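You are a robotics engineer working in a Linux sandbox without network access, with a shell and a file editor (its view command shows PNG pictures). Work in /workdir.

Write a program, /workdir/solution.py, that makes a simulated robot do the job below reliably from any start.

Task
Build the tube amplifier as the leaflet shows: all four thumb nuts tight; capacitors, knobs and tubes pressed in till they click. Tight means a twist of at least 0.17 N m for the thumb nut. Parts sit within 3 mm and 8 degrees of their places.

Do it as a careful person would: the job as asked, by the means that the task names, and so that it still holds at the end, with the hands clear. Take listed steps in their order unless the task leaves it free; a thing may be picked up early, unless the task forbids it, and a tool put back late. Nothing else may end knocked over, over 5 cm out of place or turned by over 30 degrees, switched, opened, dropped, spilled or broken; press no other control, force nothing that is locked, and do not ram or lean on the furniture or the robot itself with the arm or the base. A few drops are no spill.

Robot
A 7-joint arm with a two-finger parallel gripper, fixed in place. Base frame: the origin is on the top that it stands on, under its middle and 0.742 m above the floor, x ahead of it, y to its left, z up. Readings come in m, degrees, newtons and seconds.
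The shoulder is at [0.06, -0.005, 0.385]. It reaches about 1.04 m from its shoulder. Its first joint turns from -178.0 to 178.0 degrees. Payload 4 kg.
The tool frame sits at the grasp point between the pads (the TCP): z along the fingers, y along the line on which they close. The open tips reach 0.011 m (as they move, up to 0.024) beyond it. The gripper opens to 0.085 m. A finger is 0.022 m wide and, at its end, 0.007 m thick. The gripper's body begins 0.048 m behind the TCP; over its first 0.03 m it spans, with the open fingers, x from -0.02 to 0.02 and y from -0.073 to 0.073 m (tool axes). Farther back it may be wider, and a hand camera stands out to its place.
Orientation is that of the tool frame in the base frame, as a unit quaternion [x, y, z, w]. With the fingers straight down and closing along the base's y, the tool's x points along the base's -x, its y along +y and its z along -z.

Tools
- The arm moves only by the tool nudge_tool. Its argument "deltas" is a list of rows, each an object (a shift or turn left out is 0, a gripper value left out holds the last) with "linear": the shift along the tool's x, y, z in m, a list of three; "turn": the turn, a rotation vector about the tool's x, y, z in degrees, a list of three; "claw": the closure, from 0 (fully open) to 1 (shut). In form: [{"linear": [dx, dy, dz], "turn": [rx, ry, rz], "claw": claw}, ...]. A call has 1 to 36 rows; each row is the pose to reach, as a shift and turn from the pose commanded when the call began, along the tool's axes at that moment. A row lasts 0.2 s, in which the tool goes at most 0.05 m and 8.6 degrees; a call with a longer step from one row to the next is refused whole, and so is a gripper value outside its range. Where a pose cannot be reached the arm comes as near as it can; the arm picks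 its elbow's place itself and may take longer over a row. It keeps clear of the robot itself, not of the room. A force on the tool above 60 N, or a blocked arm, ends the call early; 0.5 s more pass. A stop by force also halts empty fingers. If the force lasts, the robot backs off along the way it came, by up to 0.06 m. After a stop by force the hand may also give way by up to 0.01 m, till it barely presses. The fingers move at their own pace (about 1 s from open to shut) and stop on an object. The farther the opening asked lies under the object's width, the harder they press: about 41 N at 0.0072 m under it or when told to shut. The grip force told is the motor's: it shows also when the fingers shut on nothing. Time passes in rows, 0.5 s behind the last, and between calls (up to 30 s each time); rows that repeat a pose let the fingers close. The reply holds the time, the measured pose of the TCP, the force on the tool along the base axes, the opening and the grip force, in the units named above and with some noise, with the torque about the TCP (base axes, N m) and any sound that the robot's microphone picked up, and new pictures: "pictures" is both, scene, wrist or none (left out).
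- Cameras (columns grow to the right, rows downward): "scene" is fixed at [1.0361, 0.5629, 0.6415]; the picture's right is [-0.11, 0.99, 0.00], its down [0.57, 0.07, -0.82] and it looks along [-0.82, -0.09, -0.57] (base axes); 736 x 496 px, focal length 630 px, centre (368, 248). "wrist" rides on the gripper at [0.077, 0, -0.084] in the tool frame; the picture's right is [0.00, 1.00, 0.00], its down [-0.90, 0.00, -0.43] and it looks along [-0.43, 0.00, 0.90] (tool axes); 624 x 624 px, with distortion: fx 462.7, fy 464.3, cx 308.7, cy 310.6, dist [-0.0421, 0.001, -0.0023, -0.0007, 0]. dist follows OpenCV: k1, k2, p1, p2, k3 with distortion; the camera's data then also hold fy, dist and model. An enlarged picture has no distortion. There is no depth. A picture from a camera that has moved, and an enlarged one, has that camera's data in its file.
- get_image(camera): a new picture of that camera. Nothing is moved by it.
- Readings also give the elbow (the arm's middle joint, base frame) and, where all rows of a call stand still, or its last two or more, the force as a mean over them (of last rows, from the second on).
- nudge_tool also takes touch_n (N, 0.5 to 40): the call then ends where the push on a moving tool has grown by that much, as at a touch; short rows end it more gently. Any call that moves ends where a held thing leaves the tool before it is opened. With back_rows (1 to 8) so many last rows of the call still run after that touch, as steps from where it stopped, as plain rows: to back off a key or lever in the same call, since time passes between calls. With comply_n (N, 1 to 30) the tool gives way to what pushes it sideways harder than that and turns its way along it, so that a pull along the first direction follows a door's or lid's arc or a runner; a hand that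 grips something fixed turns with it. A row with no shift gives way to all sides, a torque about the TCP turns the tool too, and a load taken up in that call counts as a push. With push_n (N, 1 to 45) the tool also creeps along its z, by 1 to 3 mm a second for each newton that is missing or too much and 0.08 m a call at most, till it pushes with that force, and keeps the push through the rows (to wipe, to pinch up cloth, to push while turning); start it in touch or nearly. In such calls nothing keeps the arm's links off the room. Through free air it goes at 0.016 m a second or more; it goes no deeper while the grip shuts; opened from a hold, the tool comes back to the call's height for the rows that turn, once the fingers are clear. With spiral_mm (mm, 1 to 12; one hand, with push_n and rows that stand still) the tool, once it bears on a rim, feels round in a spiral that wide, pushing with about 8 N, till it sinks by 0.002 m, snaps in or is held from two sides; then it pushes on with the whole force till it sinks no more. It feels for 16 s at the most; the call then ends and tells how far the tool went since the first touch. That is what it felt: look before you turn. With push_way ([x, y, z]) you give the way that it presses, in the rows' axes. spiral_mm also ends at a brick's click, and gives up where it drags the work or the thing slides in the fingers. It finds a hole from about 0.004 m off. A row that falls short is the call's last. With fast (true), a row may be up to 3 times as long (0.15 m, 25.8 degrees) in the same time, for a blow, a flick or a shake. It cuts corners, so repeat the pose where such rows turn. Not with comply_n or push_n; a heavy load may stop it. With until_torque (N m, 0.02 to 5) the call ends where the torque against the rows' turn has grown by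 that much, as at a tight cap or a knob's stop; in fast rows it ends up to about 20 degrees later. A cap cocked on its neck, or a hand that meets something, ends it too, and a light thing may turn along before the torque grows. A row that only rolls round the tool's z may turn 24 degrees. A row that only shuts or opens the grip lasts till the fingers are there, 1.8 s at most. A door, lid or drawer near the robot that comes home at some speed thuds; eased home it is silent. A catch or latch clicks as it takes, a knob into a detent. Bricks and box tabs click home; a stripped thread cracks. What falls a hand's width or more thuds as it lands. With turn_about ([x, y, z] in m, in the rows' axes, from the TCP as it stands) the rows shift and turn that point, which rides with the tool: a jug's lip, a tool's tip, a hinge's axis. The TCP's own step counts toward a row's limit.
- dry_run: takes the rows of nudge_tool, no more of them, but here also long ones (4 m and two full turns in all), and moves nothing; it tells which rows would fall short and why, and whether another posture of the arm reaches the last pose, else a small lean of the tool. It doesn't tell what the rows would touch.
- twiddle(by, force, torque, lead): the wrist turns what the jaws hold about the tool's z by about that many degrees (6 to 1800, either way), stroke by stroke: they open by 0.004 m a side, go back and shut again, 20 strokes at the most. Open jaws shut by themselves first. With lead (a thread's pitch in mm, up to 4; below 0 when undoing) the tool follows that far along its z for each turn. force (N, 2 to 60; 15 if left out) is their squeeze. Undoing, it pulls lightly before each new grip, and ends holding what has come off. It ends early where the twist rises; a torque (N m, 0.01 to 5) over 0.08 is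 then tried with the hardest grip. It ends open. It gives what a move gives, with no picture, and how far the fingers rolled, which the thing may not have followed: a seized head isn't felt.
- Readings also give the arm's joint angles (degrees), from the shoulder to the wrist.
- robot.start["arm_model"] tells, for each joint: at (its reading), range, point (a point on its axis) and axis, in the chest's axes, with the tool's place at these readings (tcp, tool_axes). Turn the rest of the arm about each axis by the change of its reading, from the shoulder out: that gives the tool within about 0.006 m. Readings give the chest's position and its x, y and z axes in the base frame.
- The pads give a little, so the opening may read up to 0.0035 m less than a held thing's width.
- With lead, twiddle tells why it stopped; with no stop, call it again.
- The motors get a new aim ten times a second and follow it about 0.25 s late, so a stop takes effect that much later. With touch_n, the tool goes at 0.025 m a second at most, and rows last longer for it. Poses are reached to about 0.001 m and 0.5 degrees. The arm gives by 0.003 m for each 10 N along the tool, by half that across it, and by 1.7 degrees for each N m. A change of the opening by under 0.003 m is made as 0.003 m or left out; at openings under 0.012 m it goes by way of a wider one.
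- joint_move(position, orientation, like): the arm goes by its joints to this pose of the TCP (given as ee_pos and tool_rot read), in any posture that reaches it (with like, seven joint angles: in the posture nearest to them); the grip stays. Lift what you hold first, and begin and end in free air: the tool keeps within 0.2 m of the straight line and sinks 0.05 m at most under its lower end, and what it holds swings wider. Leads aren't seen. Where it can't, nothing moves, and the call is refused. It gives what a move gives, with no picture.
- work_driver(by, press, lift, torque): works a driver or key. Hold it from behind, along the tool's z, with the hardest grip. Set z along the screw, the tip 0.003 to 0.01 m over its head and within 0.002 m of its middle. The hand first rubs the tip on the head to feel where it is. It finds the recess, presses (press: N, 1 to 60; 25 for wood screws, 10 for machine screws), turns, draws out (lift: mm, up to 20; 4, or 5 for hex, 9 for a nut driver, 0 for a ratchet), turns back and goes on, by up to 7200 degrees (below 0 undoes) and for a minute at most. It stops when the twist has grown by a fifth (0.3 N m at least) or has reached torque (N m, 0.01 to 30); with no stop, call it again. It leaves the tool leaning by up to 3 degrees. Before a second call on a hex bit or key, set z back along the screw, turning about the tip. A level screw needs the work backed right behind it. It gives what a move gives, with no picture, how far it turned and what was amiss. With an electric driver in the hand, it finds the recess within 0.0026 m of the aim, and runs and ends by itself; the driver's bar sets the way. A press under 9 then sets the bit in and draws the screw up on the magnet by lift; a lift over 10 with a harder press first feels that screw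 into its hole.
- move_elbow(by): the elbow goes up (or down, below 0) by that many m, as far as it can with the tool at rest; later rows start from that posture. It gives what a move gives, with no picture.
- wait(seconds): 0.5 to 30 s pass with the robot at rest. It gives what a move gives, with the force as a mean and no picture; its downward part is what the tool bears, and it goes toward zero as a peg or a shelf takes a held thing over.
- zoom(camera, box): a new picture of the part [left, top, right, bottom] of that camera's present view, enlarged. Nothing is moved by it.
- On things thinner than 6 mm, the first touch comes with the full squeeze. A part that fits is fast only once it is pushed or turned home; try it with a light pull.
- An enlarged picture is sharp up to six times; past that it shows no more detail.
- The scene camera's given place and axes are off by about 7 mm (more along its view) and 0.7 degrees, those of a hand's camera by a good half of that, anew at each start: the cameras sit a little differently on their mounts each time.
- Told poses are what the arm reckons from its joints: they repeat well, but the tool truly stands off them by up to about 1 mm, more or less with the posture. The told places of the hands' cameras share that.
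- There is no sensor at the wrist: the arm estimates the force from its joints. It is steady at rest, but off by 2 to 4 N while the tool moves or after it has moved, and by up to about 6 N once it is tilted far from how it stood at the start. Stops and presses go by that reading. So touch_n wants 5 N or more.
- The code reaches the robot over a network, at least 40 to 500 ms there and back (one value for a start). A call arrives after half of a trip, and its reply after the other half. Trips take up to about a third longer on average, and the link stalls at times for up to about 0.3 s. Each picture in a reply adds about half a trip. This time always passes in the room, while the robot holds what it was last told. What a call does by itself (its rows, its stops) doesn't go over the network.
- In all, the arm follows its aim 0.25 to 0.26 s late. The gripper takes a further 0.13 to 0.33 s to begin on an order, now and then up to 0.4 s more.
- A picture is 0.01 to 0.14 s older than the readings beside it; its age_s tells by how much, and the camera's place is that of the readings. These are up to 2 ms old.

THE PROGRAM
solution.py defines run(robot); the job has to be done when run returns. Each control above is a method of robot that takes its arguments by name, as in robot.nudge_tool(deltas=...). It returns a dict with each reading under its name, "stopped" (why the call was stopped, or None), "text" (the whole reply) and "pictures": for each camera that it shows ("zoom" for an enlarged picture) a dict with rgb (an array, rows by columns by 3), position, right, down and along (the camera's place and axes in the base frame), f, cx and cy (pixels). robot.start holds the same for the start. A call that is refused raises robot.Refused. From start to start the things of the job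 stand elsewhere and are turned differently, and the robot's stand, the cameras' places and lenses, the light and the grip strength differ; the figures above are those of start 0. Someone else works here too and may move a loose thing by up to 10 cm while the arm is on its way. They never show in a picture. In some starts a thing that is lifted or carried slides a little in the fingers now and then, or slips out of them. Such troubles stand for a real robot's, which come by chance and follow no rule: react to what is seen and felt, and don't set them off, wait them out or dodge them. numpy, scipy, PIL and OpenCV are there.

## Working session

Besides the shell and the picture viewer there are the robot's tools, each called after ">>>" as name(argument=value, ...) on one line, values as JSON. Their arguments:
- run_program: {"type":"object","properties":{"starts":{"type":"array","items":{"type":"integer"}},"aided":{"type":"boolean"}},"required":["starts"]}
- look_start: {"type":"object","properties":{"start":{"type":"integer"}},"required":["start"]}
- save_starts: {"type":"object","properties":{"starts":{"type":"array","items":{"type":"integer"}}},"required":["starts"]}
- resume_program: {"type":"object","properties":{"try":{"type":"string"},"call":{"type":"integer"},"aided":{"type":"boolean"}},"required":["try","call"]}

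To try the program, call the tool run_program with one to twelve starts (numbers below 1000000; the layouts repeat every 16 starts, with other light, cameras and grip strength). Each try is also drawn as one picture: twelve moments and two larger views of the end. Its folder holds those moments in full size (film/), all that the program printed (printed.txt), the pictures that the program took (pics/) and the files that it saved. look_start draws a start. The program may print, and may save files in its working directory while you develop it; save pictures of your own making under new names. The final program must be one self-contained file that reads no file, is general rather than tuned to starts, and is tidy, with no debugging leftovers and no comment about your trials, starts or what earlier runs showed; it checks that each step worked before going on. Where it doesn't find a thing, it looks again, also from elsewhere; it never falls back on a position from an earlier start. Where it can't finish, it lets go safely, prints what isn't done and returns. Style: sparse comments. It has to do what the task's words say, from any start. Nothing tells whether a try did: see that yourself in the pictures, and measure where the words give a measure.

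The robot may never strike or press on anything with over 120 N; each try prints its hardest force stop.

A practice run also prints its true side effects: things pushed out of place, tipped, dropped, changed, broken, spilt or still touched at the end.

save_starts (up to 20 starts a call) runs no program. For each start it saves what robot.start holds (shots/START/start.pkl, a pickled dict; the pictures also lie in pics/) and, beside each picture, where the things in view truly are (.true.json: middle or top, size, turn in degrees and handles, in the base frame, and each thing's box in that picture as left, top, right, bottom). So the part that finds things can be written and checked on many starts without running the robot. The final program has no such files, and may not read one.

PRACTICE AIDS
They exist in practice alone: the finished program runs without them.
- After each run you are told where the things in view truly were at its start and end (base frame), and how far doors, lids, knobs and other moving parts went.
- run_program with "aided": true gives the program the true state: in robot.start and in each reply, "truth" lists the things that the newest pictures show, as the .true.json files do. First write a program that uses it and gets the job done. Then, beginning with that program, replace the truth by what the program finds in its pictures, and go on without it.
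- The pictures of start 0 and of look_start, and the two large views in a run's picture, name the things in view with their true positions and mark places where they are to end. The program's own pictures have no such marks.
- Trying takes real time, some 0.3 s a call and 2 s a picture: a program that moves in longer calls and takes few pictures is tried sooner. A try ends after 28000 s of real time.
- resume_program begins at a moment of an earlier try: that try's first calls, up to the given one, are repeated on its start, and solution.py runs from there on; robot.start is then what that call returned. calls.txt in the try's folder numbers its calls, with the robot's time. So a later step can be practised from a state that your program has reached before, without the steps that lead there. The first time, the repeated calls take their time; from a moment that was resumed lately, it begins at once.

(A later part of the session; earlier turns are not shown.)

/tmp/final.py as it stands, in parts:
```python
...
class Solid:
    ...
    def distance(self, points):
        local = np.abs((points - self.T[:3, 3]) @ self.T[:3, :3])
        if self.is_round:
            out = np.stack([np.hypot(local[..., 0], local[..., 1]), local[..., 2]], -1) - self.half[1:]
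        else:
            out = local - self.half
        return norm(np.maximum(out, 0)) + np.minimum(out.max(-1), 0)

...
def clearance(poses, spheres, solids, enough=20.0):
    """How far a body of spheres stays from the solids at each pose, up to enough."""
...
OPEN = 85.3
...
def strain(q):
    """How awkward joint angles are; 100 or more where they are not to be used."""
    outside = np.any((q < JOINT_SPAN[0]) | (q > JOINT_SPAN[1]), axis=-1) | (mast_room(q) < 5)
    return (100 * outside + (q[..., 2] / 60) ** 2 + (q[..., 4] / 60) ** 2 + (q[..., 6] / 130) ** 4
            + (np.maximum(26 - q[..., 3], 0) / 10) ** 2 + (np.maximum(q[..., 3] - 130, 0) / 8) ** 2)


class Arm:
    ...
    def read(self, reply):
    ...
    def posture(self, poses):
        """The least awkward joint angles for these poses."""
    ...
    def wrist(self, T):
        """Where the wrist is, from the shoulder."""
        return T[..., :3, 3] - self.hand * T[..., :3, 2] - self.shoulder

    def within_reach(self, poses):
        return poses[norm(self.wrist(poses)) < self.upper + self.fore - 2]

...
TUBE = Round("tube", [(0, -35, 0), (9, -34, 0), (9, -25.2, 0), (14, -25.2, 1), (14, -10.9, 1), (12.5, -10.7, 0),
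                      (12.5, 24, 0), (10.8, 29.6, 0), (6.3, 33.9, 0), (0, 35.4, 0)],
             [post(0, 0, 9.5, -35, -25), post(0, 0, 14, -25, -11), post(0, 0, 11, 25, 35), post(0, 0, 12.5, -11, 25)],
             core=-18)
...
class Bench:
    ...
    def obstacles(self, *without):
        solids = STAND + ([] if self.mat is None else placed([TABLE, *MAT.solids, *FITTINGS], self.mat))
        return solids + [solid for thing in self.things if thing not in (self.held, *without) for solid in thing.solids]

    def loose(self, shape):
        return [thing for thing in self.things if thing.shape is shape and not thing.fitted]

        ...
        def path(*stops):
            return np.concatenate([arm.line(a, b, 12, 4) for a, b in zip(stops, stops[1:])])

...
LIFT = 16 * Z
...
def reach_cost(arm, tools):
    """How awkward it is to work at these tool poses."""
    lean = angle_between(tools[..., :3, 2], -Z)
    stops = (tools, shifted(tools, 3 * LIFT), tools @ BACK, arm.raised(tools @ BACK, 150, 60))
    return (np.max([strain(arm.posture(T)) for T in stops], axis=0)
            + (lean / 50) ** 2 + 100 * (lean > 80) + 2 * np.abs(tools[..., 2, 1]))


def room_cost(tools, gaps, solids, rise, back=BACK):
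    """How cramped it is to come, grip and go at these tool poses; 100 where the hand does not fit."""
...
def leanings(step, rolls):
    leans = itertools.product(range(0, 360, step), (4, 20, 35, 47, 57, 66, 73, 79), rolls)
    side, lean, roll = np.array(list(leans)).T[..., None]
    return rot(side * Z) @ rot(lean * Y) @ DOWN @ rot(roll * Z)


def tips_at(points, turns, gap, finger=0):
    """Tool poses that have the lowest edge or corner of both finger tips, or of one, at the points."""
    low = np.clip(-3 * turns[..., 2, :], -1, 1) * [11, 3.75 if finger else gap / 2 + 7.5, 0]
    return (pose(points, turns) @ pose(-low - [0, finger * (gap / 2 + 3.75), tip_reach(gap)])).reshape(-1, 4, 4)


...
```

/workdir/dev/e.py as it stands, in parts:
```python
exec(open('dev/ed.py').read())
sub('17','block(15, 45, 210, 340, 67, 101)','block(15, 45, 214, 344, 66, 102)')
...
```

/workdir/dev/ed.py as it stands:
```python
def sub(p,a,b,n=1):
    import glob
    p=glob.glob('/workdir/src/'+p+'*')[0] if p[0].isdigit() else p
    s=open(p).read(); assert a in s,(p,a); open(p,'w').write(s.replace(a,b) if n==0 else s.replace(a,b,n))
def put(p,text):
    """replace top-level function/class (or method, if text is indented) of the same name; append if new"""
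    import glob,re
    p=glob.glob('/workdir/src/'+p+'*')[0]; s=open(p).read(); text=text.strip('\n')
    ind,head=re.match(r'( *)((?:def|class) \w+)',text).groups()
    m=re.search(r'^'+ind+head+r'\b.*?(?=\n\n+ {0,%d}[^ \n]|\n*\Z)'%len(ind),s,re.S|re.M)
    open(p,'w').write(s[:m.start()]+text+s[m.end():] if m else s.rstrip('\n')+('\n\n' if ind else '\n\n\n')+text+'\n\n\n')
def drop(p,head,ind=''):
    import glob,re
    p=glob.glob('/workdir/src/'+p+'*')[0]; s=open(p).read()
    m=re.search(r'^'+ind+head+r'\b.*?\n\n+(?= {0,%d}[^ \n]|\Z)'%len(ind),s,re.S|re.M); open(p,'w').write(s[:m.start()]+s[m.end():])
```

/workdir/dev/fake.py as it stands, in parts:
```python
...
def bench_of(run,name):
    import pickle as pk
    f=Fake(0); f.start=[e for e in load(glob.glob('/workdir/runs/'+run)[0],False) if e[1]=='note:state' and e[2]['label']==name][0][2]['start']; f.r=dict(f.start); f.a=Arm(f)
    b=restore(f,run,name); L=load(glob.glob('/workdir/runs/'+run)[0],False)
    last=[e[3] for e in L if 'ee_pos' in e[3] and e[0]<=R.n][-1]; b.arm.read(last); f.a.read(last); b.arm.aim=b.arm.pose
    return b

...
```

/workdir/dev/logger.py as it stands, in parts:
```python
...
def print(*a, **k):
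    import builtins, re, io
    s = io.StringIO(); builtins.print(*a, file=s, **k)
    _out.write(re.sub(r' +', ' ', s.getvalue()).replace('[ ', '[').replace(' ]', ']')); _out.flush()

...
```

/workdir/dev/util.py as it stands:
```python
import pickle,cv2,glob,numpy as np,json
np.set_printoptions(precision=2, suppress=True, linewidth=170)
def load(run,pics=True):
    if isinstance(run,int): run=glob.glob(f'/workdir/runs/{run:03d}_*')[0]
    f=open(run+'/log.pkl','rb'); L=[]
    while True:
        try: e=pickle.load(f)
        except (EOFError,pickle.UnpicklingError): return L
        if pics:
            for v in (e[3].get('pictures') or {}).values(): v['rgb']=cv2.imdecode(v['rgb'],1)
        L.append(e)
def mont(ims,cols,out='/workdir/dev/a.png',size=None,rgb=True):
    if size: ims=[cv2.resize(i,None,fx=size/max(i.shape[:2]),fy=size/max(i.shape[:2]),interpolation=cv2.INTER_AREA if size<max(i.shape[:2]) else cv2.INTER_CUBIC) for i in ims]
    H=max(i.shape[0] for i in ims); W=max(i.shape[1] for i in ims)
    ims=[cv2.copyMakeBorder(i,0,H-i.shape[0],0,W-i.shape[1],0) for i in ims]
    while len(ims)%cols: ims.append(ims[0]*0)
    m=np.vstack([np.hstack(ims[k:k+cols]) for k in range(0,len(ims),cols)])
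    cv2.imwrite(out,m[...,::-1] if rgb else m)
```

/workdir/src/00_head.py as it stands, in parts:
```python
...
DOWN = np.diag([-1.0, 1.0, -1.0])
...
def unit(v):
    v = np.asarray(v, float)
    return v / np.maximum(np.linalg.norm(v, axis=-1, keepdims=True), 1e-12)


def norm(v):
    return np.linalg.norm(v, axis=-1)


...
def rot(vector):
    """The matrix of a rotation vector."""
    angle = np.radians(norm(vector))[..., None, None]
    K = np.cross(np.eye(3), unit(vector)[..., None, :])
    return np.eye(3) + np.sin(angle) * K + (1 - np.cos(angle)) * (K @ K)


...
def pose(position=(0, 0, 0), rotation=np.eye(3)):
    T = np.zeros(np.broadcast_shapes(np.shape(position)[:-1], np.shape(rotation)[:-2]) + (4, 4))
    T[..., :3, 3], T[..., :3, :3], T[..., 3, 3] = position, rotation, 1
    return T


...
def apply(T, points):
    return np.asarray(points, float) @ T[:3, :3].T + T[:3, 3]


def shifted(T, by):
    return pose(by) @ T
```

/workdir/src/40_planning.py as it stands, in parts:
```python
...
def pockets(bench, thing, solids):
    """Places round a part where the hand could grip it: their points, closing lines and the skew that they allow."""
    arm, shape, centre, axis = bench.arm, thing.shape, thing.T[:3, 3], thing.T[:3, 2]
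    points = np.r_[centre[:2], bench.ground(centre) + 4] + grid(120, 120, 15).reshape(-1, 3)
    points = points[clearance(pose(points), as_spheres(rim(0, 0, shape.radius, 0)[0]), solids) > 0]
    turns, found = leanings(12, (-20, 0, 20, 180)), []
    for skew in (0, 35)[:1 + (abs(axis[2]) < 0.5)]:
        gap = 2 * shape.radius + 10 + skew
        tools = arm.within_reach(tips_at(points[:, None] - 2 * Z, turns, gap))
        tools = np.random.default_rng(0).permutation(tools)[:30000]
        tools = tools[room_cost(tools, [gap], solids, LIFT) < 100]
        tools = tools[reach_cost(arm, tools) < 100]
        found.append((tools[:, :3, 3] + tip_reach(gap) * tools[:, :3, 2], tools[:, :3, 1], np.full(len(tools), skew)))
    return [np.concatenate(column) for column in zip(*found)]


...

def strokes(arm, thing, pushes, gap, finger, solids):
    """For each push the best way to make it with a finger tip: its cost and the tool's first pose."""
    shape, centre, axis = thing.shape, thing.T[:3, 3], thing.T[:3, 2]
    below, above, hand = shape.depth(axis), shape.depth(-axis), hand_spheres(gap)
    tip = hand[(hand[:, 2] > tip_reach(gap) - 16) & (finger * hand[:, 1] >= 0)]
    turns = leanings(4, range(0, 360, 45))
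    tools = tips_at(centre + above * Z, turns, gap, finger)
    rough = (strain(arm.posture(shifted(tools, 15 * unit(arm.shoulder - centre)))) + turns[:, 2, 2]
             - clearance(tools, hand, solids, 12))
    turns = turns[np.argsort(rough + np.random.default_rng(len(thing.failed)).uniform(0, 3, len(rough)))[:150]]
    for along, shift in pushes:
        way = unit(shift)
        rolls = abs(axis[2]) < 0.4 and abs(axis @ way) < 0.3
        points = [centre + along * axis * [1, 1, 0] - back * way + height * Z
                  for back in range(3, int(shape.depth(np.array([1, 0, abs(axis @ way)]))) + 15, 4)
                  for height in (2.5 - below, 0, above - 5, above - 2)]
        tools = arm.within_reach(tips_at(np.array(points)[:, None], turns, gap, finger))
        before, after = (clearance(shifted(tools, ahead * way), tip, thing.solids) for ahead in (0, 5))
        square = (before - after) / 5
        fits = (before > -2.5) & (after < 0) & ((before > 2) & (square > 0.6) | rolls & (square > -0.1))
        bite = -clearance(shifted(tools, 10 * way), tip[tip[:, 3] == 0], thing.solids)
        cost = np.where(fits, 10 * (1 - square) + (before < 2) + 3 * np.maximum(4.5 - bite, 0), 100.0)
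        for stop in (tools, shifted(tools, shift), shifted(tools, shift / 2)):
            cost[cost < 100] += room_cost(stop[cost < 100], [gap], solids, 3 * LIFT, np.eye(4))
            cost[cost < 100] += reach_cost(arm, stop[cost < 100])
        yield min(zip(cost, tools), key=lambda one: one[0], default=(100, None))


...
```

```bash
cd /workdir; export OMP_NUM_THREADS=1; cat dev/moves.py; cat dev/push.py; cat dev/env.py; cat dev/fake.py; cat dev/kin.py
```

```text
# list changes of true places (aided logs)
from env import *
for run in sorted(glob.glob('runs/'+sys.argv[1])):
    L=load(run,False); last={}; M=inverse(notes(L,'state')[0][1]['mat'])
    for e in L:
        for t in e[3].get('truth') or []:
            if not any(k in t['name'] for k in sys.argv[2:]): continue
            c=apply(M,1000*np.array(t['centre'])); old=last.setdefault(t['name'],[])
            if all(norm(c-o)>1.9 for o in old):
                if e[0]: print(run[5:],e[0],t['name'],c.round(),t['tilt'],t['yaw'])
                old.append(c)
# offline rollout of pushes: push.py RUN LABEL x y z tilt heading ...
from hard import *
import env,time
env.print=print
b=bench_of(sys.argv[1],sys.argv[2]); th=b.loose(TUBE)[0]
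for a in np.array(sys.argv[3:],float).reshape(-1,5):
  th.T=b.mat@pose(a[:3],rot(a[4]*Z)@rot(a[3]*Y)); th.failed=[]
  for k in range(7):
    t0=time.time(); m=plan_regrasp(b,th); print(where(b,th.T),show(b,m) or '',end='\n' if m else '')
    if m: break
    th.failed.append(None)
    try: gap,tool,along,shift=plan_shove(b,th); th.T=pushed(th.T,along,.6*shift)
    except Trouble: pass
    print(f"{time.time()-t0:.0f}s",end=" "); sys.stdout.flush()
import glob,sys
sys.path.insert(0,'/workdir/dev')
from util import *
exec(compile(''.join(open(f).read() for f in sorted(glob.glob('/workdir/src/*.py'))),'ALL','exec'))
def true_pose(r,name,k=0):
    t=[t for t in r['truth'] if name in t['name']][k]
    return pose(1000*np.r_[t['centre'][:2],t['foot_top_z'][0]],rot(t['yaw']*Z))
def draw(view,pts,img=None,k=1,col=(255,0,0)):
    if img is None: img=cv2.resize(view.rgb,None,fx=k,fy=k,interpolation=cv2.INTER_CUBIC)
    for p in (view.project(pts)+.5)*k-.5:
        if np.abs(p).max()<1e4: cv2.circle(img,(int(p[0]*16),int(p[1]*16)),14,col,-1,cv2.LINE_AA,4)
    return img
def views_of(L,mount=np.eye(4)):
    """call number -> View with finger masks"""
    V={}; gap=85
    for e in L:
        if 'finger_gap' in e[3]: gap=min(85,1000*e[3]['finger_gap'])
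        if e[1]=='zoom' and e[2]['camera']=='wrist':
            v=View(e[3]['pictures']['zoom'],mount); v.tool=v.told@inverse(LENS); v.blinds=placed(hand_blinds(gap),v.tool); v.gap=gap; v.n=e[0]
            for s in v.blinds: v.cover(s.corners(1))
            V[e[0]]=v
    return V
def notes(L,name): return [(e[0],e[2]) for e in L if e[1]=='note:'+name]
def sets(pat=('012_*','013_*','014_*','015_*')):
    for run in sorted(sum((glob.glob('/workdir/runs/'+p) for p in pat),[])):
        L=load(run); c=notes(L,'calib')
        if not c: continue
        k,c=c[0]; import os
        if not os.path.exists(run+'/cal.pkl'):
            views=[v for i,v in views_of(L,c['mount']).items() if i<=k][-5:]
            pickle.dump(fit_mount(views,c['board'],c['mount']),open(run+'/cal.pkl','wb'))
        if run.split('/')[-1]<'014': c['M']=c['M']@pose([0,10,0])
        c['board'],c['mount'],c['share']=pickle.load(open(run+'/cal.pkl','rb'))
        yield run.split('start')[-1],L,c,views_of(L,c['mount'])
_print=print
def print(*a,**k):
    import io,re
    s=io.StringIO(); _print(*a,file=s,**k); _print(re.sub(r' +',' ',s.getvalue()).replace('[ ','[').replace(' ]',']'),end='')
def wire(view,solids,img,k=1,col=(255,0,0)):
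    for s in solids:
        if s.is_round:
            a=np.linspace(0,2*np.pi,25); lines=[np.c_[np.cos(a),np.sin(a),0*a+z] for z in (-1,1)]+[np.linspace([np.cos(t),np.sin(t),-1],[np.cos(t),np.sin(t),1],30) for t in a[::3]]*int(s.half[2]>100)
        else:
            C=np.array(list(itertools.product((-1,1),repeat=3))); lines=[np.linspace(a,b,12) for a in C for b in C if (b-a).sum()==2 and np.abs(b-a).sum()==2]
        for l in lines:
            P=apply(s.T,l*s.half); P=P[(P-view.eye)@view.pose[:3,2]>30]
            if len(P)>1: cv2.polylines(img,[(((view.project(P)+.5)*k-.5)*16).astype(np.int32)],False,col,1,cv2.LINE_AA,4)
    return img
KIND={'brass spacer':SPACER,'capacitor':CAPACITOR,'thumb nut':NUT,'control knob':KNOB,'amplifier tube':TUBE}
def closes(L,V):
    G={}
    for n,k in notes(L,'close'): G.setdefault(str(k['t']),(k['t'],[]))[1].append(V[n])
    return list(G.values())
def crop(v,c,half,size=300,pts=None,txt=''):
    s=v.scale(c); k=size/(2*half*s); p=v.project(c)
    M=np.array([[k,0,size/2-k*p[0]],[0,k,size/2-k*p[1]]]); im=cv2.warpAffine(v.rgb,M,(size,size),flags=cv2.INTER_CUBIC)
    if pts is not None:
        for q in v.project(pts)@M[:,:2].T+M[:,2]: cv2.circle(im,(int(q[0]*16),int(q[1]*16)),12,(255,0,0),-1,cv2.LINE_AA,4)
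    cv2.putText(im,txt,(2,12),0,.45,(255,0,255),1); return im
def opened(run):
    L=load(glob.glob('/workdir/runs/'+run)[0]); m=[e[2]['mount'] for e in L if e[1].startswith('note') and e[2].get('mount') is not None]
    return L,views_of(L,m[-1] if m else np.eye(4))
def over(v,shape,T,half=22,size=400,txt=''):
    return crop(v,T[:3,3],half,size,apply(T,seen_outline(v,shape,T,v.blinds)[0]),f'{v.n} {txt}')
# kinematic stand-in for the robot, to shake out bugs offline
from env import *
exec(open('/workdir/dev/logger.py').read().split('_out =')[0])
class Fake:
    class Refused(Exception): pass
    def __init__(s,n):
        s.start=pickle.load(open(f'/workdir/shots/{n}/start.pkl','rb')); s.r=dict(s.start); s.a=Arm(s); s.jm=0
        s.start['truth']=json.load(open(f'/workdir/shots/{n}/pics/000_scene.true.json'))['things']
    def put(s,T,q,dt):
        r=s.r=dict(s.r); r.update({'ee_pos':T[:3,3]/1000,'tool_rot':Rotation.from_matrix(T[:3,:3]).as_quat(),'joint angles':q,'time':r['time']+dt,'stopped':None,'text':''}); s.a.read(r); return r
    def nudge_tool(s,deltas,**k):
        P=[s.a.pose@pose(1000*np.array(d['linear']),rot(d['turn'])) for d in deltas]
        for a,b in zip([s.a.pose]+P,P): assert norm((a-b)[:3,3])<50 and norm(rotvec(a[:3,:3].T@b[:3,:3]))<8.6
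        r=s.put(P[-1],s.a.track(s.a.joints,np.repeat(P,2,0))[-1],.7+.2*len(P))
        if 'claw' in deltas[-1]: r['finger_gap']=.0853*(1-deltas[-1]['claw'])
        return r
    def joint_move(s,position,orientation,like):
        s.jm+=1
        return s.put(pose(1000*np.array(position),Rotation.from_quat(orientation).as_matrix()),np.array(like),1+np.abs(like-s.a.joints).max()/21)
class R: last={}; note=staticmethod(lambda *a,**k:0)
def bench_of(run,name):
    import pickle as pk
    f=Fake(0); f.start=[e for e in load(glob.glob('/workdir/runs/'+run)[0],False) if e[1]=='note:state' and e[2]['label']==name][0][2]['start']; f.r=dict(f.start); f.a=Arm(f)
    b=restore(f,run,name); L=load(glob.glob('/workdir/runs/'+run)[0],False)
    last=[e[3] for e in L if 'ee_pos' in e[3] and e[0]<=R.n][-1]; b.arm.read(last); f.a.read(last); b.arm.aim=b.arm.pose
    return b

import env as E
E.R=R; E.where=where; E.off=lambda *a:''; E.save=lambda *a:0
def quiet(): E.print=lambda *a,**k:0
# kinematic run of the whole build on random layouts:  kin.py seed0 seed1   (seed<16: the real layout)
from fake import *
import env,time,traceback
res=pickle.load(open('dev/fits.pkl','rb')); E=env; LOG=[]
E.R=R; R.n=0; E.where=where; E.off=lambda *a:''; E.brief=lambda *a:0; E.save=lambda *a:0
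import os
E.print=lambda *a,**k:(LOG.append(' '.join(map(str,a))),os.environ.get('V') and (print(LOG[-1]),sys.stdout.flush()))
Fake.wait=lambda s,**k:s.r
def note(name,**k):
    if name=='noway': LOG.append(f"NOWAY {B.arm.joints.round()} -> {B.arm.posture(k['beyond']).round()} z {B.arm.aim[2,3]:.0f} {k['goal'][2,3]:.0f}"); pickle.dump((B.mat,[(t.shape.name,t.T) for t in B.things],B.held and B.things.index(B.held),B.grip,B.arm.joints,B.arm.aim,B.arm.gap,k,J),open(f'dev/noway{seed}.pkl','wb'))
R.note=staticmethod(note)
class V0: pass
def picture(s,*a,**k):
    v=V0(); v.tool=s.arm.pose; v.blinds=[]; v.eye=(s.arm.pose@LENS)[:3,3]; return v
Bench.picture=picture
E.search_pose=lambda views,shape,T,*a:(T,1.); E.sight_studs=lambda b:b.look(apply(b.things[0].T,50*Z),270,without=b.built()); E.sight_plinth=lambda b:0
E.spot_slab=lambda b,t,views,h:bool(views); E.top_evidence=lambda *a:1; E.seek=lambda *a:LOG.append('NOVIEW')
def match_near(b,views,sh,p,r,w):
    T=w[0].T
    if 25<angle_between(T[:3,2],Z)<35 and w[0].rest is not None: T=pose(np.r_[T[:2,3],b.ground(T[:3,3])+sh.half])
    return float(bool(views)),T
E.match_near=match_near
def slide(b,goal,slack): b.arm.follow(b.arm.line(b.arm.aim,goal))
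E.slide_on=slide; E.sink=lambda arm,*a:arm.follow(arm.line(arm.aim,shifted(arm.aim,-4*Z)))
def press(b,t): hover(b,t,apply(t.T,(t.shape.half+24)*Z),0); b.arm.clicked=True
E.press_home=press; E.screw_down=lambda b,t:hover(b,t,apply(t.T,23*Z),33)
_take=E.take; _n=Fake.nudge_tool
def tk(b,t,m):
    b.robot.w=m.width
    if m.cost>9 or m.gap>m.width+11 and t.shape in COUNTS: LOG.append(f'HARD {t.shape.name[-4:]} c{m.cost:.0f} p{m.pitch} s{m.gap-m.width-10:.0f}')
    _take(b,t,m)
def nudge(s,deltas,**k):
    r=_n(s,deltas,**k)
    if len(deltas)==1 and deltas[0].get('claw')==1: r['finger_gap']=s.w/1000
    return r
E.take=tk; Fake.nudge_tool=nudge
def parts(n):
    r=Fake(n); M=inverse(true_frame(r)); out=[]
    for t in r.start['truth']:
        if t['name'] in KIND:
            c=1000*np.array(t['centre']); k=[T2 for s,t2,ns,T2 in res if int(s)%16==n and norm((T2[:3,3]-c)[:2])<6 and t['tilt']]
            out.append((KIND[t['name']],apply(M,c),t['tilt'],(M@k[0])[:3,:3] if k else None))
    return M@true_pose(r.start,'plinth'),out
for seed in range(int(sys.argv[1]),int(sys.argv[2])):
    rng=np.random.default_rng(seed); I,J=(seed,seed) if seed<16 else rng.integers(0,16,2); del LOG[:]; t0=time.time()
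    r=Fake(J); B=b=Bench(r); b.mat=M=true_frame(r); b.unknown=[]; P,ps=parts(I)
    if P[0,0]<0: P=P@turned(180*Z)
    b.things=[Thing(PLINTH,M@P),Thing(BOARD,M@pose([-260,60,0])),Thing(PLATE,M@pose([270,5,0]))]
    ps+=[(KNOB,np.array([x,-200,0]),0,'free') for x in (0,70)]
    for sh,c,tilt,Rm in ps:
        for k in range(300):
            move=isinstance(Rm,str) or seed>=16 and tilt in (0,90,92) and not(sh is TUBE and tilt==0) and not (sh is SPACER and c[1]>-80) and k<200
            Rr=rot(rng.uniform(0,360)*Z)@rot(tilt*Y) if move or Rm is None else Rm
            T=M@pose(c+move*rng.normal(0,20,3),Rr)
            if move: T[2,3]=b.ground(T[:3,3])+sh.depth(T[:3,2])
            if clearance(T[None],as_spheres(sh.skin),b.obstacles())[0]>-1.6-k/100 or not move and Rm is not None: break
        b.things.append(Thing(sh,T))
    jobs=[(s,p) for s in STEPS for p in s.spots]
    try: build(b,jobs)
    except Exception: LOG.append('TROUBLE '+traceback.format_exc())
    txt='\n'.join(LOG); keep=[l for l in LOG if l.startswith(('NOWAY','HARD','NOVIEW')) or ': ' in l]
    print(seed,(int(I),int(J)),'left',len(jobs),[where(b,t.T) for t in b.loose(jobs[0][0].shape)] if jobs else '','puts',txt.count('  put '),'push',txt.count('PUSH'),'jm',txt.count('JOINTS'),'aside',[int(float(l.split()[-2])) for l in LOG if l.startswith('  mark')],min([float(l.split()[-1]) for l in LOG if l.startswith('  mark')],default=0),f'{time.time()-t0:.0f}s',' | '.join(dict.fromkeys(keep))[:1500]); sys.stdout.flush()
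```

```bash
cd /workdir; export OMP_NUM_THREADS=1; cat > /tmp/mv.py <<'EOF'
import glob,re
for f in sorted(glob.glob('/workdir/runs/0[2-4]*/out.txt')):
    L=open(f).read().split('\n'); 
    for k,l in enumerate(L):
        if 'TROUBLE' in l and ('not where it was' in l or 'missed' in l) or re.search(r'inspect \D+ 0\.[0-3]\d* ',l):
            if any('INJECT' in x or 'left the tool' in x for x in L[max(0,k-8):k]): continue
            prev=[re.search(r'inspect (.*? h\S+)',x) for x in L[max(0,k-6):k+1]]; prev=[p.group(1) for p in prev if p][-1:]
            nxt=[re.search(r'inspect (\D+ (?:0\.[5-9]|1\.).*? h\S+)',x) for x in L[k+1:k+16]]; nxt=[p.group(1) for p in nxt if p][:1]
            S=[x[:70] for x in L[k+1:k+16] if x.startswith('S')][-1:]
            print(f.split('/')[-2],prev,S or nxt); break
EOF
python3 /tmp/mv.py | cut -c1-170
```

```text
022_start8 ['tube 0.37 [79.7 -368.4 3.6] t91 h117.3'] ['STATE 1 call 482']
023_start64 ['cover plate 1.0 [270.2 5. 0.] t0 h-0.1'] ['cover plate 1.0 [270.2 4.6 0.] t0 h-0.1']
023_start66 ['spacer 0.06 [-50.4 -148.5 10.] t67 h90.0'] ['STATE 11 call 270']
023_start67 ['spacer 0.64 [-269.1 -178.9 -2.4] t90 h-91.2'] ['STATE 10 call 331']
023_start69 ['capacitor 0.6 [1.7 128.9 9.5] t90 h-175.1'] ['capacitor 0.69 [-84.3 134.2 8.7] t90 h-177.2']
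023_start70 ['tube 0.57 [185.4 115.5 37.] t0 h4.6'] ['STATE 1 call 663']
023_start71 ['tube 0.34 [336.9 244. 3.7] t92 h135.9'] ['STATE 1 call 653']
025_start75 ['circuit board 0.99 [-259.6 59.9 0.] t0 h0.0'] ['STATE 16 call 116']
025_start77 ['circuit board 0.98 [-259.4 60.5 0.] t0 h-0.0'] ['STATE 17ab call 111']
025_start81 ['circuit board 0.98 [-259.6 60.5 0.] t0 h-0.1'] ['STATE 16 call 114']
025_start85 ['circuit board 0.98 [-259.5 60. 0.] t0 h0.0'] ['STATE 16 call 111']
026_start77 ['tube 0.21 [36.6 98.9 18.2] t106 h138.7'] ['S tube 0.54 [36. 98.8 12.5] t93 h137.4']
026_start81 ['thumb nut 0.35 [368.3 -183.8 5.9] t0 h-0.4'] ['S thumb nut 0.78 [367.3 -180. -3.3] t0 h-0.4']
027_start74 ['tube 0.36 [261.3 -239.9 3.8] t92 h-169.8'] []
027_start79 ['cover plate 0.97 [270.4 5. -0.] t0 h0.0'] ['STATE 9 call 390']
027_start80 ['capacitor 0.76 [-89. 130. 9.] t89 h-7.3'] ['STATE 16a call 87']
027_start83 ['circuit board 0.98 [-260.6 60. 0.] t0 h0.0'] ['STATE 16 call 109']
027_start93 ['tube 0.36 [277. 276.6 3.6] t93 h179.0'] ['S? tube 0.43 0.39 [255. 220.1 3.5] t93 h156.6']
028_start93 ['tube 0.35 [277. 276.5 3.2] t93 h179.1'] []
029_start84 ['circuit board 0.05 [-114.3 219.2 0.] t0 h12.7'] ['STATE noway108 call 108']
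029_start86 ['circuit board 0.05 [-113.9 212.3 -0.] t0 h4.6'] ['STATE seek110 call 110']
029_start88 ['tube 0.27 [-462.4 -52.3 3.4] t93 h-0.9'] ['STATE noway815 call 815']
030_start103 ['tube 0.45 [337.4 244.3 3.4] t93 h135.7'] ['STATE 1a call 700']
030_start104 ['capacitor 0.83 [280.1 -240. 2.3] t0 h-2.0'] ['S capacitor 0.75 [191.4 -287.5 2.5] t0 h-2.0']
030_start106 ['spacer 0.45 [-290.9 -174.1 2.8] t58 h-89.7'] ['STATE 11abcd call 331']
030_start107 ['spacer 0.29 [-422.2 -106.3 13.] t56 h-77.1'] ['S spacer 0.72 [-151.1 -88.1 13.6] t0 h-31.5']
030_start109 ['tube 0.25 [277.6 278.5 4.8] t93 h179.4'] ['S? tube 0.39 0.47 [237.8 210. 3.] t93 h-108.4']
030_start96 ['tube 0.38 [41.4 -222.8 3.9] t93 h168.3'] []
030_start98 ['thumb nut 0.63 [243.4 -128.4 6.1] t0 h2.9'] ['STATE 8 call 403']
031_start115 ['tube 0.53 [99.7 134.3 13.5] t92 h-83.6'] ['STATE 1a call 778']
031_start116 ['circuit board 0.99 [-260.3 60.2 0.] t0 h-0.0'] ['STATE 16 call 95']
031_start117 ['knob 0.65 [-14.2 -218.9 -0.2] t0 h-11.7'] ['S knob 0.71 [48.7 -276.2 -0.4] t0 h-11.7']
031_start126 ['tube 0.38 [220.3 -240.1 3.4] t93 h-169.2'] ['STATE 1 call 661']
040_start237 ['tube 0.33 [274.1 275.6 5.7] t93 h178.8'] ['thumb nut 0.58 [206.8 -120. 6.3] t0 h-13.0']
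041_start214 ['tube 0.46 [268.6 153.2 6.4] t94 h6.3'] ['STATE 1a call 726']
041_start217 ['capacitor 0.72 [160.6 -99.3 10.2] t0 h-33.6'] ['S capacitor 0.61 [145.2 -25.2 9.8] t0 h-33.6']
041_start244 ['tube 0.37 [270.3 152.2 12.7] t94 h165.4'] []
041_start309 ['capacitor 0.75 [200.1 -100.1 11.] t0 h-11.7'] ['S capacitor 0.7 [291.7 -83.7 11.] t0 h-11.7']
041_start316 ['thumb nut 0.66 [220.4 -239.9 -3.1] t0 h-8.9'] ['S thumb nut 0.77 [241.8 -186.1 -2.8] t0 h-8.9']
041_start349 ['capacitor 0.71 [-127.9 142.5 9.2] t90 h-77.0'] ['S capacitor 0.52 [-182.7 115.9 8.6] t90 h-26.3']
```

```bash
cd /workdir; export OMP_NUM_THREADS=1; cat dev/hard.py | head -20; ls -d runs/0[34]*_start* | awk -F start '$2%16==13'; for r in 030_start109 031_start125 041_start349; do grep -h "strokes\|PUSH" runs/$r/out.txt | cut -c1-230; echo; done
```

```text
from fake import *
def setup(n):
    r=Fake(n); b=Bench(r); b.mat=true_frame(r); b.unknown=[]
    for sh,name in((PLINTH,'plinth'),): b.things.append(Thing(sh,true_pose(r.start,name)))
    b.things.append(Thing(PLATE,b.things[0].T@pose(61*Z)))
    return r,b
def show(b,m):
    if not m: return None
    return f"cost {m.cost:.1f} pitch {m.pitch} w {m.width:.0f} gap {m.gap:.0f} lean {angle_between(m.take[:3,2],-Z):.0f} toward {heading(-(inverse(b.mat)@m.take)[:3,2]):.0f} q {b.arm.posture(m.take).round()}"
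if __name__=='__main__':
  for n,sh,p,tilt,hs in ((0,TUBE,(249,181,9),104,(50,70,90,110,130)),(11,TUBE,(240,214,4),92,(37,)),(13,TUBE,(275,276,5),92,(180,))):
    r,b=setup(n)
    for h in hs:
        th=Thing(sh,b.mat@pose(p,rot(h*Z)@rot(tilt*Y))); print(n,h,show(b,plan_regrasp(b,th)))
runs/030_start109
runs/040_start237
runs/040_start349
runs/041_start349
runs/042_start573
runs/043_start420013
 lag [0.4 -0.3 0.2]  > [-0.6 0.2 20.2] F [0.2 0.1 2.] T [0.08, 0.1, -0.2] 36.9 strokes: 6
 lag [-0.1 0.1 -0.3]  > [0.1 0.5 20.5] F [-0.5 -0.2 1.5] T [-0.01, 0.12, 0.01] 35.9 strokes: 5
 lag [0.1 -0.5 -0.1]  > [-0.1 0.1 21.5] F [-1.6 1.7 0.6] T [-0.25, -0.08, -0.07] 35.9 strokes: 6|stopped: the twist at the wrist rose to the torque asked for
 lag [1.2 0.5 0.2]  > [0.3 -0.2 20.8] F [-0.5 -0.3 0.6] T [0.12, 0.06, -0.19] 36.9 strokes: 6
 lag [-0.1 0.4 -0.9]  > [0.1 -0.4 20.2] F [-2.2 -1. 0.6] T [0.24, -0.32, -0.16] 35.9 strokes: 5
 lag [-0. 0.3 1.]  > [-0.7 -0.4 21.3] F [-0.9 0.5 -0.4] T [0.13, -0.13, -0.01] 35.9 strokes: 6|stopped: the twist at the wrist rose to the torque asked for
 lag [-0.2 -0.1 0.1]  > [-1. -1.2 20.8] F [-0.7 2.6 1.] T [-0.24, 0.05, -0.13] 36.9 strokes: 6
 lag [-0.7 -0.2 0.]  > [-0.5 -1. 19.9] F [-1.5 2.2 0.6] T [-0.34, -0.22, -0.28] 35.9 strokes: 6
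 lag [-0.3 0.5 -0.7]  > [-0.3 -0.6 22.8] F [-0.8 1.6 1.4] T [-0.19, -0.08, -0.17] 36.9 strokes: 4|stopped: the twist at the wrist rose to the torque asked for
 lag [0.2 0.1 -0.1]  > [0. -0.1 20.1] F [-0.9 1.7 -1.1] T [-0.34, -0.04, -0.05] 37.7 strokes: 6
 lag [0. 0.3 -0.2]  > [0. -0.2 20.9] F [-2.1 1.4 0.4] T [-0.25, -0.35, 0.1] 37.7 strokes: 5
 lag [-0.2 -0. -0.2]  > [0. -0.4 22.1] F [-0.3 1.5 -0.6] T [-0.33, -0.13, -0.09] 37.7 strokes: 5|stopped: the twist at the wrist rose to the torque asked for
 strokes 38 135 49 [(16, 85, -22, 40, -76), (26, 85, -10, 40, -91), (31, 85, -22, 40, -76)]
 lag [-0.8 -0.6 -3.6] PUSH tube 85 False None [18.4 -36.2 0.] [18.3 -35.6 0.] 686
 strokes 40 120 45 [(11, 0, 10, 40, -69), (13, 0, 10, 40, -84), (17, 0, 22, 40, -84)]
 lag [-0.9 -0.4 -1.1] PUSH tube 0 False None [22.7 -32.9 0.6] [22.2 -33.3 0.] 697
 strokes 41 113 41 [(8, 85, 0, 40, -85), (8, 85, -22, 20, 80), (8, 85, 0, 40, -100)]
 JOINTS 2 [44. 101. -0. 11. -57. 24. 69.]  lag [-0.4 -0.4 -2.3] PUSH tube 85 False None [12.8 -37.4 1.7] [12.3 -38.1 0.] 711
 strokes 41 99 42 [(-4, 85, 22, 40, -85), (-4, 0, 22, 40, -70), (-3, 0, -22, 40, 80)]
 lag [-0.9 -0.2 -0.4] PUSH tube 85 False None [8.5 -31.8 3.8] [12.1 -38.1 0.] 722
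 strokes 45 100 37 [(6, 0, 0, 40, -3), (7, 0, 0, 40, -18), (12, 0, 0, 30, -33)]
 JOINTS 2 [30. 88. -41. 42. 3. 24. 15.]  lag [0.3 0.2 -0.1] PUSH tube 0 False None [38.9 6.4 -0.7] [39.4 6.7 0.] 748
 strokes 42 107 37 [(8, 0, 0, 40, -18), (9, 0, 0, 40, -3), (12, 0, 0, 35, -33)]
 lag [-0. 0.1 -0.3] PUSH tube 0 False None [39.5 -3.8 -0.1] [39.9 -3.4 0.] 771


 lag [-0.7 -0.2 -0.1]  > [0. -0.5 21.1] F [1.5 0.8 -0.6] T [-0.23, 0.29, 0.08] 37.6 strokes: 6
 lag [0.2 0.1 0.8]  > [0. -0.2 21.8] F [0.6 1.8 0.4] T [-0.2, 0.08, 0.25] 37.6 strokes: 5
 lag [0.1 -0.4 0.1]  > [-0.2 -0. 22.1] F [0.6 1.5 -2.8] T [-0.33, 0.02, 0.16] 36.8 strokes: 5|stopped: the twist at the wrist rose to the torque asked for
 lag [-0.2 -0.1 -0.2]  > [0.2 -0.3 21.1] F [1.9 0.7 -0.5] T [0.0, 0.43, 0.18] 36.0 strokes: 6
 lag [0.3 0.2 -0.2]  > [-0.2 -0.7 21.2] F [0.6 1.2 -2.3] T [-0.19, 0.09, 0.1] 36.0 strokes: 5
 lag [0.2 -0.2 -0.8]  > [-0.2 -0.4 21.3] F [0.8 0.5 2.] T [-0.07, 0.21, 0.0] 36.0 strokes: 6|stopped: the twist at the wrist rose to the torque asked for
 lag [0.1 -0.2 -0.7]  > [-0.2 -0.4 20.5] F [-1.4 0.4 -1.1] T [-0.22, -0.09, -0.02] 36.0 strokes: 6
 lag [0.6 -0.6 -0.7]  > [0.5 -0.1 22.3] F [-0.1 0.3 0.] T [-0.13, 0.12, 0.03] 36.0 strokes: 5
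 lag [-0.1 -0.3 -0.2]  > [0.1 -0.3 22.4] F [0.6 3. -0.2] T [-0.44, 0.18, 0.22] 36.8 strokes: 5|stopped: the twist at the wrist rose to the torque asked for
 lag [0. -0.3 0.2]  > [-0.2 -0. 21.4] F [1.1 0.7 -0.4] T [-0.16, 0.27, -0.05] 37.6 strokes: 6
 lag [-0.9 0.2 -1.]  > [-0.1 -0. 22.4] F [1.2 1.1 -1.] T [-0.14, 0.21, -0.09] 37.6 strokes: 5
 lag [-0. -0.6 0.7]  > [0.3 0.6 21.8] F [1.1 2.1 -1.1] T [-0.37, 0.2, -0.04] 36.8 strokes: 6|stopped: the twist at the wrist rose to the torque asked for
 strokes 37 137 49 [(18, 85, -22, 40, -76), (26, 85, -10, 40, -91), (28, 85, -22, 40, -76)]
 lag [-0.3 -0.1 -1.7] PUSH tube 85 False None [19.5 -35.7 2.9] [18.4 -35.5 0.] 693
 strokes 38 124 44 [(17, 85, -22, 25, 69), (19, 0, 0, 40, -66), (20, 85, -22, 25, 69)]
 lag [-0.5 0.9 -0.3] PUSH tube 85 False None [4. 24.1 0.2] [3.4 24.8 0.] 704
 strokes 42 123 42 [(26, 85, -10, 40, -77), (26, 85, -10, 40, -62), (35, 85, -10, 30, -92)]
 lag [-0. -1.2 -2.9] PUSH tube 85 False None [17.8 -35.7 -1.1] [17.7 -35.9 0.] 715
 strokes 45 110 35 [(14, 0, 10, 40, -62), (15, 0, 0, 40, -77), (17, 0, 0, 40, -92)]
 lag [0.5 -0.2 0.] PUSH tube 0 False None [26.4 -30.2 -0.1] [26.1 -30.3 0.] 726
 strokes 41 108 29 [(-3, 85, 0, 40, -77), (-2, 85, 0, 40, -92), (1, 85, 10, 40, -92)]
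 lag [0.3 -0.4 0.6] PUSH tube 85 False None [17.2 -36.5 -0.7] [17.6 -35.9 0.] 737
grep: runs/031_start125/out.txt: No such file or directory
```

```bash
cd /workdir; export OMP_NUM_THREADS=1; for r in 030_start109 041_start349; do tac runs/$r/out.txt | sed '/STATE 1 /q' | tac | grep -o "inspect tube.* h[-0-9.]*" | cut -c14-80 | tr '\n' '|'; echo; done; python3 dev/push.py 041_start349 1 271.5 270.6 3.5 93 -150  271.5 270.6 3.5 93 -145 273 272 3.5 93 -155 2>&1 | cut -c1-250; python3 - <<'EOF'
import sys; sys.path.insert(0,'dev')
from util import *
import os
fs=sorted(glob.glob('runs/043_start420013/pics/*.png'))[-44:-30]
print([os.path.basename(f)[:3] for f in fs])
mont([cv2.imread(f) for f in fs],5,size=250,rgb=False)
EOF
```

```text
0.25 [277.6 278.5 4.8] t93 h179.4|0.45 [275.1 276.3 3.2] t93 h179.3|0.46 [276.2 256.4 3.4] t92 h-174.2|0.45 [283.9 244.7 3.4] t94 h-175.1|0.45 [286.1 203.1 3.8] t93 h-175.4|0.07 [284.3 212.8 25.1] t0 h-13.0|0.48 [238.4 209.8 3.4] t94 h-108.3|0.25 [247.8 212.1 9.7] t98 h-109.0|0.47 [247. 212.1 3.1] t92 h-107.9|0.45 [263. 207.9 2.9] t94 h-109.7|
0.45 [275.5 276. 4.] t93 h179.2|0.46 [275.1 257.9 4.9] t91 h-170.9|0.4 [277.4 272.7 3.1] t94 h-166.8|0.45 [280.2 260.9 4.1] t93 h-167.3|0.45 [291.5 245.3 3.7] t91 h-167.0|0.44 [304.5 204.3 3.7] t93 h-157.8|
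[271.5 270.6 3.5] t93 h-150.0  strokes 42 121 39 []
34s [271.5 270.6 3.5] t93 h-150.0  strokes 42 121 39 []
33s [271.5 270.6 3.5] t93 h-150.0  strokes 42 121 39 []
34s [271.5 270.6 3.5] t93 h-150.0  strokes 42 121 39 []
109s [271.5 270.6 3.5] t93 h-150.0  strokes 42 121 39 []
29s [271.5 270.6 3.5] t93 h-150.0  strokes 42 121 39 []
29s [271.5 270.6 3.5] t93 h-150.0  strokes 42 121 39 []
32s [271.5 270.6 3.5] t93 h-145.0  strokes 42 121 40 [(42, 85, 22, 40, -55), (44, 85, 22, 40, -55)]
32s [277.7 261.7 3.5] t93 h-110.8  strokes 40 117 48 [(23, 0, 0, 40, -36), (25, 0, 10, 40, -36), (27, 0, 22, 20, -36)]
35s [297.2 247.6 3.5] t93 h-110.8  strokes 41 103 47 [(0, 85, -10, 40, -66), (5, 85, 22, 20, -171), (6, 85, 10, 40, -96)]
35s [303.9 226.9 3.5] t93 h-130.2 cost 6.9 pitch 45 w 25 gap 35 lean 49 toward -121 q [43. 93. -0. 23. -51. 29. 54.]
[273. 272. 3.5] t93 h-155.0  strokes 40 125 40 [(24, 0, 10, 40, -50)]
33s [286.5 257.8 3.5] t93 h-128.5  strokes 36 122 44 [(10, 85, -10, 40, -83), (14, 0, 10, 40, -53), (15, 85, 0, 40, -53)]
33s [286.6 236.1 3.5] t93 h-147.9  strokes 39 105 31 [(-1, 85, 0, 40, -73), (2, 0, 0, 40, -58), (2, 0, 10, 40, -58)]
32s [293.6 213.1 3.5] t93 h-147.9 cost 6.5 pitch 55 w 25 gap 35 lean 39 toward -135 q [48. 91. -0. 19. -13. 32. 3.]
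['682', '684', '686', '688', '690', '697', '699', '700', '717', '719', '721', '723', '733', '735']
```

View /workdir/dev/a.png

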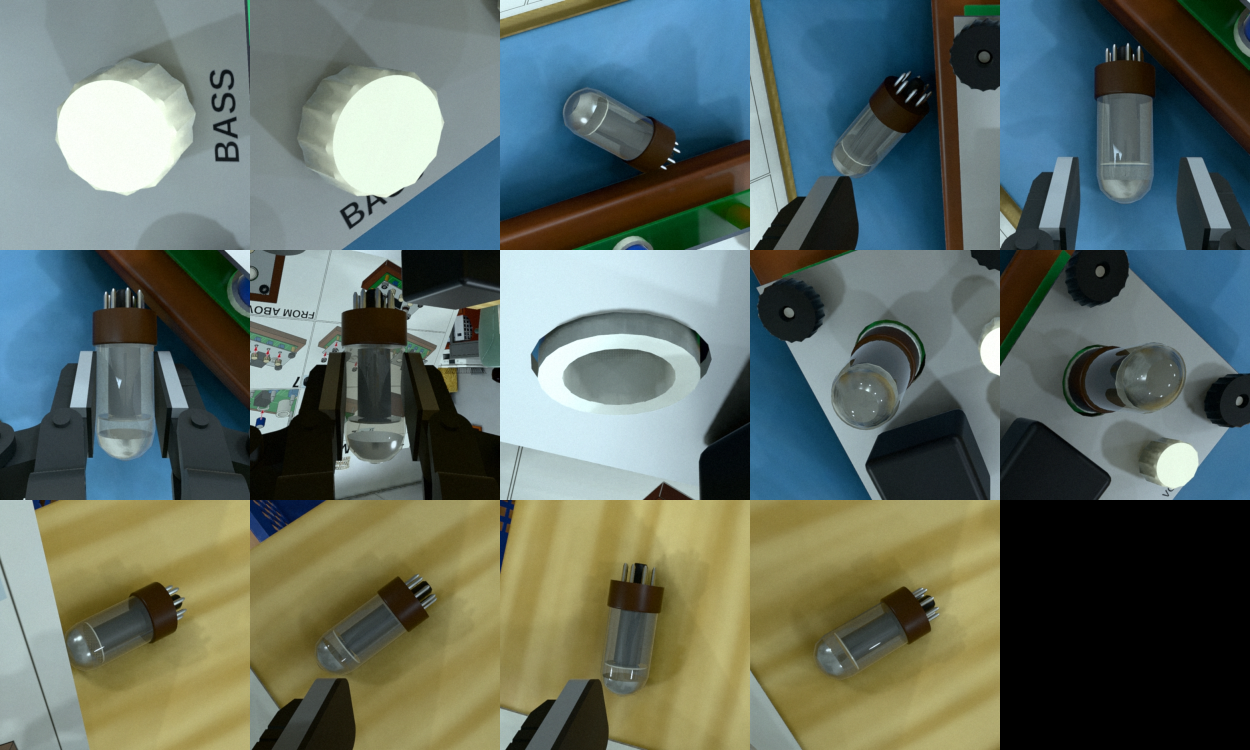

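```bash
cd /workdir; export OMP_NUM_THREADS=1; cat > dev/p2.py <<'EOF'
from hard import *
import env,time
b=bench_of('041_start349','1'); th=b.loose(TUBE)[0]; arm=b.arm
th.T=b.mat@pose([271.5,270.6,3.5],rot(-150*Z)@rot(93*Y))
solids=[s for s in b.obstacles(th) if s.distance(th.T[:3,3])<400]
rng=np.random.default_rng(0); N=200000
side,lean,roll=rng.uniform([0,0,0],[360,80,360],(N,3)).T[...,None]
turns=rot(side*Z)@rot(lean*Y)@DOWN@rot(roll*Z)
for gap,finger in ((0,0),(OPEN,1),(OPEN,-1),(50,1),(50,-1)):
  for along in (-22,-10,0,10,22):
    tools=tips_at(apply(th.T,along*Z)+11*Z,turns,gap,finger); k=np.flatnonzero(norm(arm.wrist(tools))<arm.upper+arm.fore-2); n0=len(k)
    k=k[room_cost(tools[k],[gap],solids,3*LIFT,np.eye(4))<100]; n1=len(k)
    if n1: k=k[reach_cost(arm,tools[k])<100]
    print(gap,finger,along,n0,n1,len(k),len(k) and np.percentile(np.c_[side,lean,roll][k],[5,50,95],axis=0).T.round().tolist())
EOF
time python3 dev/p2.py
```

```text
0 0 -22 10504 0 0 0
0 0 -10 13037 0 0 0
0 0 0 15164 69 65 [[259.0, 262.0, 264.0], [54.0, 61.0, 68.0], [55.0, 72.0, 93.0]]
0 0 10 17252 127 121 [[257.0, 262.0, 267.0], [51.0, 59.0, 66.0], [61.0, 77.0, 241.0]]
0 0 22 19887 137 95 [[259.0, 264.0, 269.0], [46.0, 56.0, 62.0], [69.0, 80.0, 260.0]]
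85.3 1 -22 8649 26 19 [[237.0, 245.0, 251.0], [54.0, 63.0, 73.0], [133.0, 142.0, 174.0]]
85.3 1 -10 11289 0 0 0
85.3 1 0 13478 0 0 0
85.3 1 10 15787 19 16 [[264.0, 266.0, 266.0], [69.0, 72.0, 79.0], [73.0, 88.0, 97.0]]
85.3 1 22 18581 34 32 [[263.0, 266.0, 269.0], [58.0, 69.0, 77.0], [79.0, 85.0, 93.0]]
85.3 -1 -22 8660 89 84 [[236.0, 244.0, 249.0], [54.0, 62.0, 75.0], [3.0, 336.0, 353.0]]
85.3 -1 -10 11271 4 4 [[243.0, 246.0, 248.0], [50.0, 54.0, 56.0], [10.0, 14.0, 15.0]]
85.3 -1 0 13513 0 0 0
85.3 -1 10 15730 0 0 0
85.3 -1 22 18475 9 7 [[266.0, 267.0, 269.0], [72.0, 75.0, 78.0], [262.0, 268.0, 268.0]]
50 1 -22 10267 0 0 0
50 1 -10 12789 0 0 0
50 1 0 15009 50 46 [[261.0, 263.0, 265.0], [61.0, 67.0, 74.0], [65.0, 81.0, 100.0]]
50 1 10 17131 108 108 [[259.0, 263.0, 267.0], [56.0, 67.0, 77.0], [68.0, 79.0, 94.0]]
50 1 22 19795 61 57 [[262.0, 266.0, 270.0], [51.0, 61.0, 72.0], [73.0, 81.0, 92.0]]
50 -1 -22 10250 4 1 [[251.0, 251.0, 251.0], [59.0, 59.0, 59.0], [18.0, 18.0, 18.0]]
50 -1 -10 12835 0 0 0
50 -1 0 14997 0 0 0
50 -1 10 17150 15 9 [[266.0, 267.0, 268.0], [70.0, 72.0, 75.0], [255.0, 265.0, 276.0]]
50 -1 22 19752 52 28 [[265.0, 267.0, 270.0], [60.0, 70.0, 75.0], [252.0, 259.0, 269.0]]
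real	0m13.160s
user	0m12.604s
sys	0m0.255s
```

```bash
cd /workdir; export OMP_NUM_THREADS=1; cat > /tmp/fix.py <<'EOF'
exec(open('dev/ed.py').read())
sub('40', 'def strokes(arm,', '''def slants(arm, point, turns, gap, finger, solids):
    """A choice of the turns of the hand with which a finger tip gets to the point, the easier ones for the most."""
    tools = arm.within_reach(tips_at(point, turns, gap, finger))[:12000]
    cost = room_cost(tools, [gap], solids, 3 * LIFT, np.eye(4)) + 3 * (np.arange(len(tools)) % 10) / 10
    fitting = np.flatnonzero(cost < 100)[:3000]
    cost = cost[fitting] + reach_cost(arm, tools[fitting])
    return tools[fitting[np.argsort(cost)[:150]], :3, :3]


def strokes(arm,''')
sub('40', '''    turns = leanings(4, range(0, 360, 45))
    tools = tips_at(centre + above * Z, turns, gap, finger)
    rough = (strain(arm.posture(shifted(tools, 15 * unit(arm.shoulder - centre)))) + turns[:, 2, 2]
             - clearance(tools, hand, solids, 12))
    turns = turns[np.argsort(rough + np.random.default_rng(len(thing.failed)).uniform(0, 3, len(rough)))[:150]]
''', '''    drawn = leanings(np.random.default_rng(len(thing.failed)).uniform(0, [360, 80, 360], (120000, 3)))
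    turns = {along: slants(arm, centre + along * axis * [1, 1, 0] + above * Z, drawn, gap, finger, solids)
             for along in {along for along, _ in pushes}}
''')
sub('40', 'tips_at(np.array(points)[:, None], turns, gap, finger)', 'tips_at(np.array(points)[:, None], turns[along], gap, finger)')
put('40', '''def leanings(angles):
    """Turns of the hand, each by the side that it leans to, its lean and its roll."""
    side, lean, roll = np.array(angles).T[..., None]
    return rot(side * Z) @ rot(lean * Y) @ DOWN @ rot(roll * Z)''')
sub('40', '''    turns, found = leanings(12, (-20, 0, 20, 180)), []
''', '''    turns = leanings(list(itertools.product(range(0, 360, 12), (4, 20, 35, 47, 57, 66, 73, 79), (-20, 0, 20, 180))))
    found = []
''')
EOF
python3 /tmp/fix.py; time python3 dev/push.py 041_start349 1 271.5 270.6 3.5 93 -150  275.5 276 3.5 93 179 2>&1 | cut -c1-250
```

```text
[271.5 270.6 3.5] t93 h-150.0  strokes 42 121 39 [(15, 0, 10, 40, -75), (15, 0, 10, 40, -60), (16, 0, 10, 40, -45)]
18s [275.4 251.4 3.5] t93 h-123.5  strokes 40 111 44 [(7, 0, 0, 40, -48), (11, 0, 0, 40, -33), (16, 0, 10, 40, -48)]
39s [291.3 233.5 3.5] t93 h-123.5 cost 8.9 pitch 45 w 25 gap 35 lean 49 toward -114 q [41. 94. -0. 21. -53. 35. 61.]
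[275.5 276. 3.5] t93 h179.0  strokes 37 137 49 [(15, 85, -22, 40, -76), (21, 85, -22, 40, -76), (26, 85, -10, 40, -76)]
17s [281.5 265.4 3.5] t93 h146.0  strokes 42 127 66 [(-4, 85, -22, 40, -109), (1, 85, -22, 40, -94), (1, 85, -22, 40, -124)]
39s [280.8 253.2 3.5] t93 h113.0  strokes 42 117 53 [(-1, 85, -22, 40, -112), (0, 85, -22, 40, -127), (1, 0, -22, 40, -127)]
44s [280.3 234.5 3.5] t93 h88.8  strokes 36 117 44 [(6, 85, -22, 25, -166), (6, 85, -22, 40, -136), (6, 0, -22, 30, -151)]
48s [273.7 230.8 3.5] t93 h68.2  strokes 49 81 41 [(6, 85, 0, 40, -37), (8, 0, 0, 40, -37), (9, 85, 0, 40, -22)]
45s [292.9 216.4 3.5] t93 h68.2  strokes 36 105 23 [(3, 85, 0, 30, -22), (3, 85, 0, 30, -52), (3, 85, 0, 30, -37)]
29s [309.6 209.7 3.5] t93 h68.2  strokes 42 84 18 [(3, 85, 22, 15, -22), (3, 85, 10, 15, -52), (4, 85, 10, 15, -37)]
23s 
real	5m2.850s
user	5m2.167s
sys	0m0.423s
```

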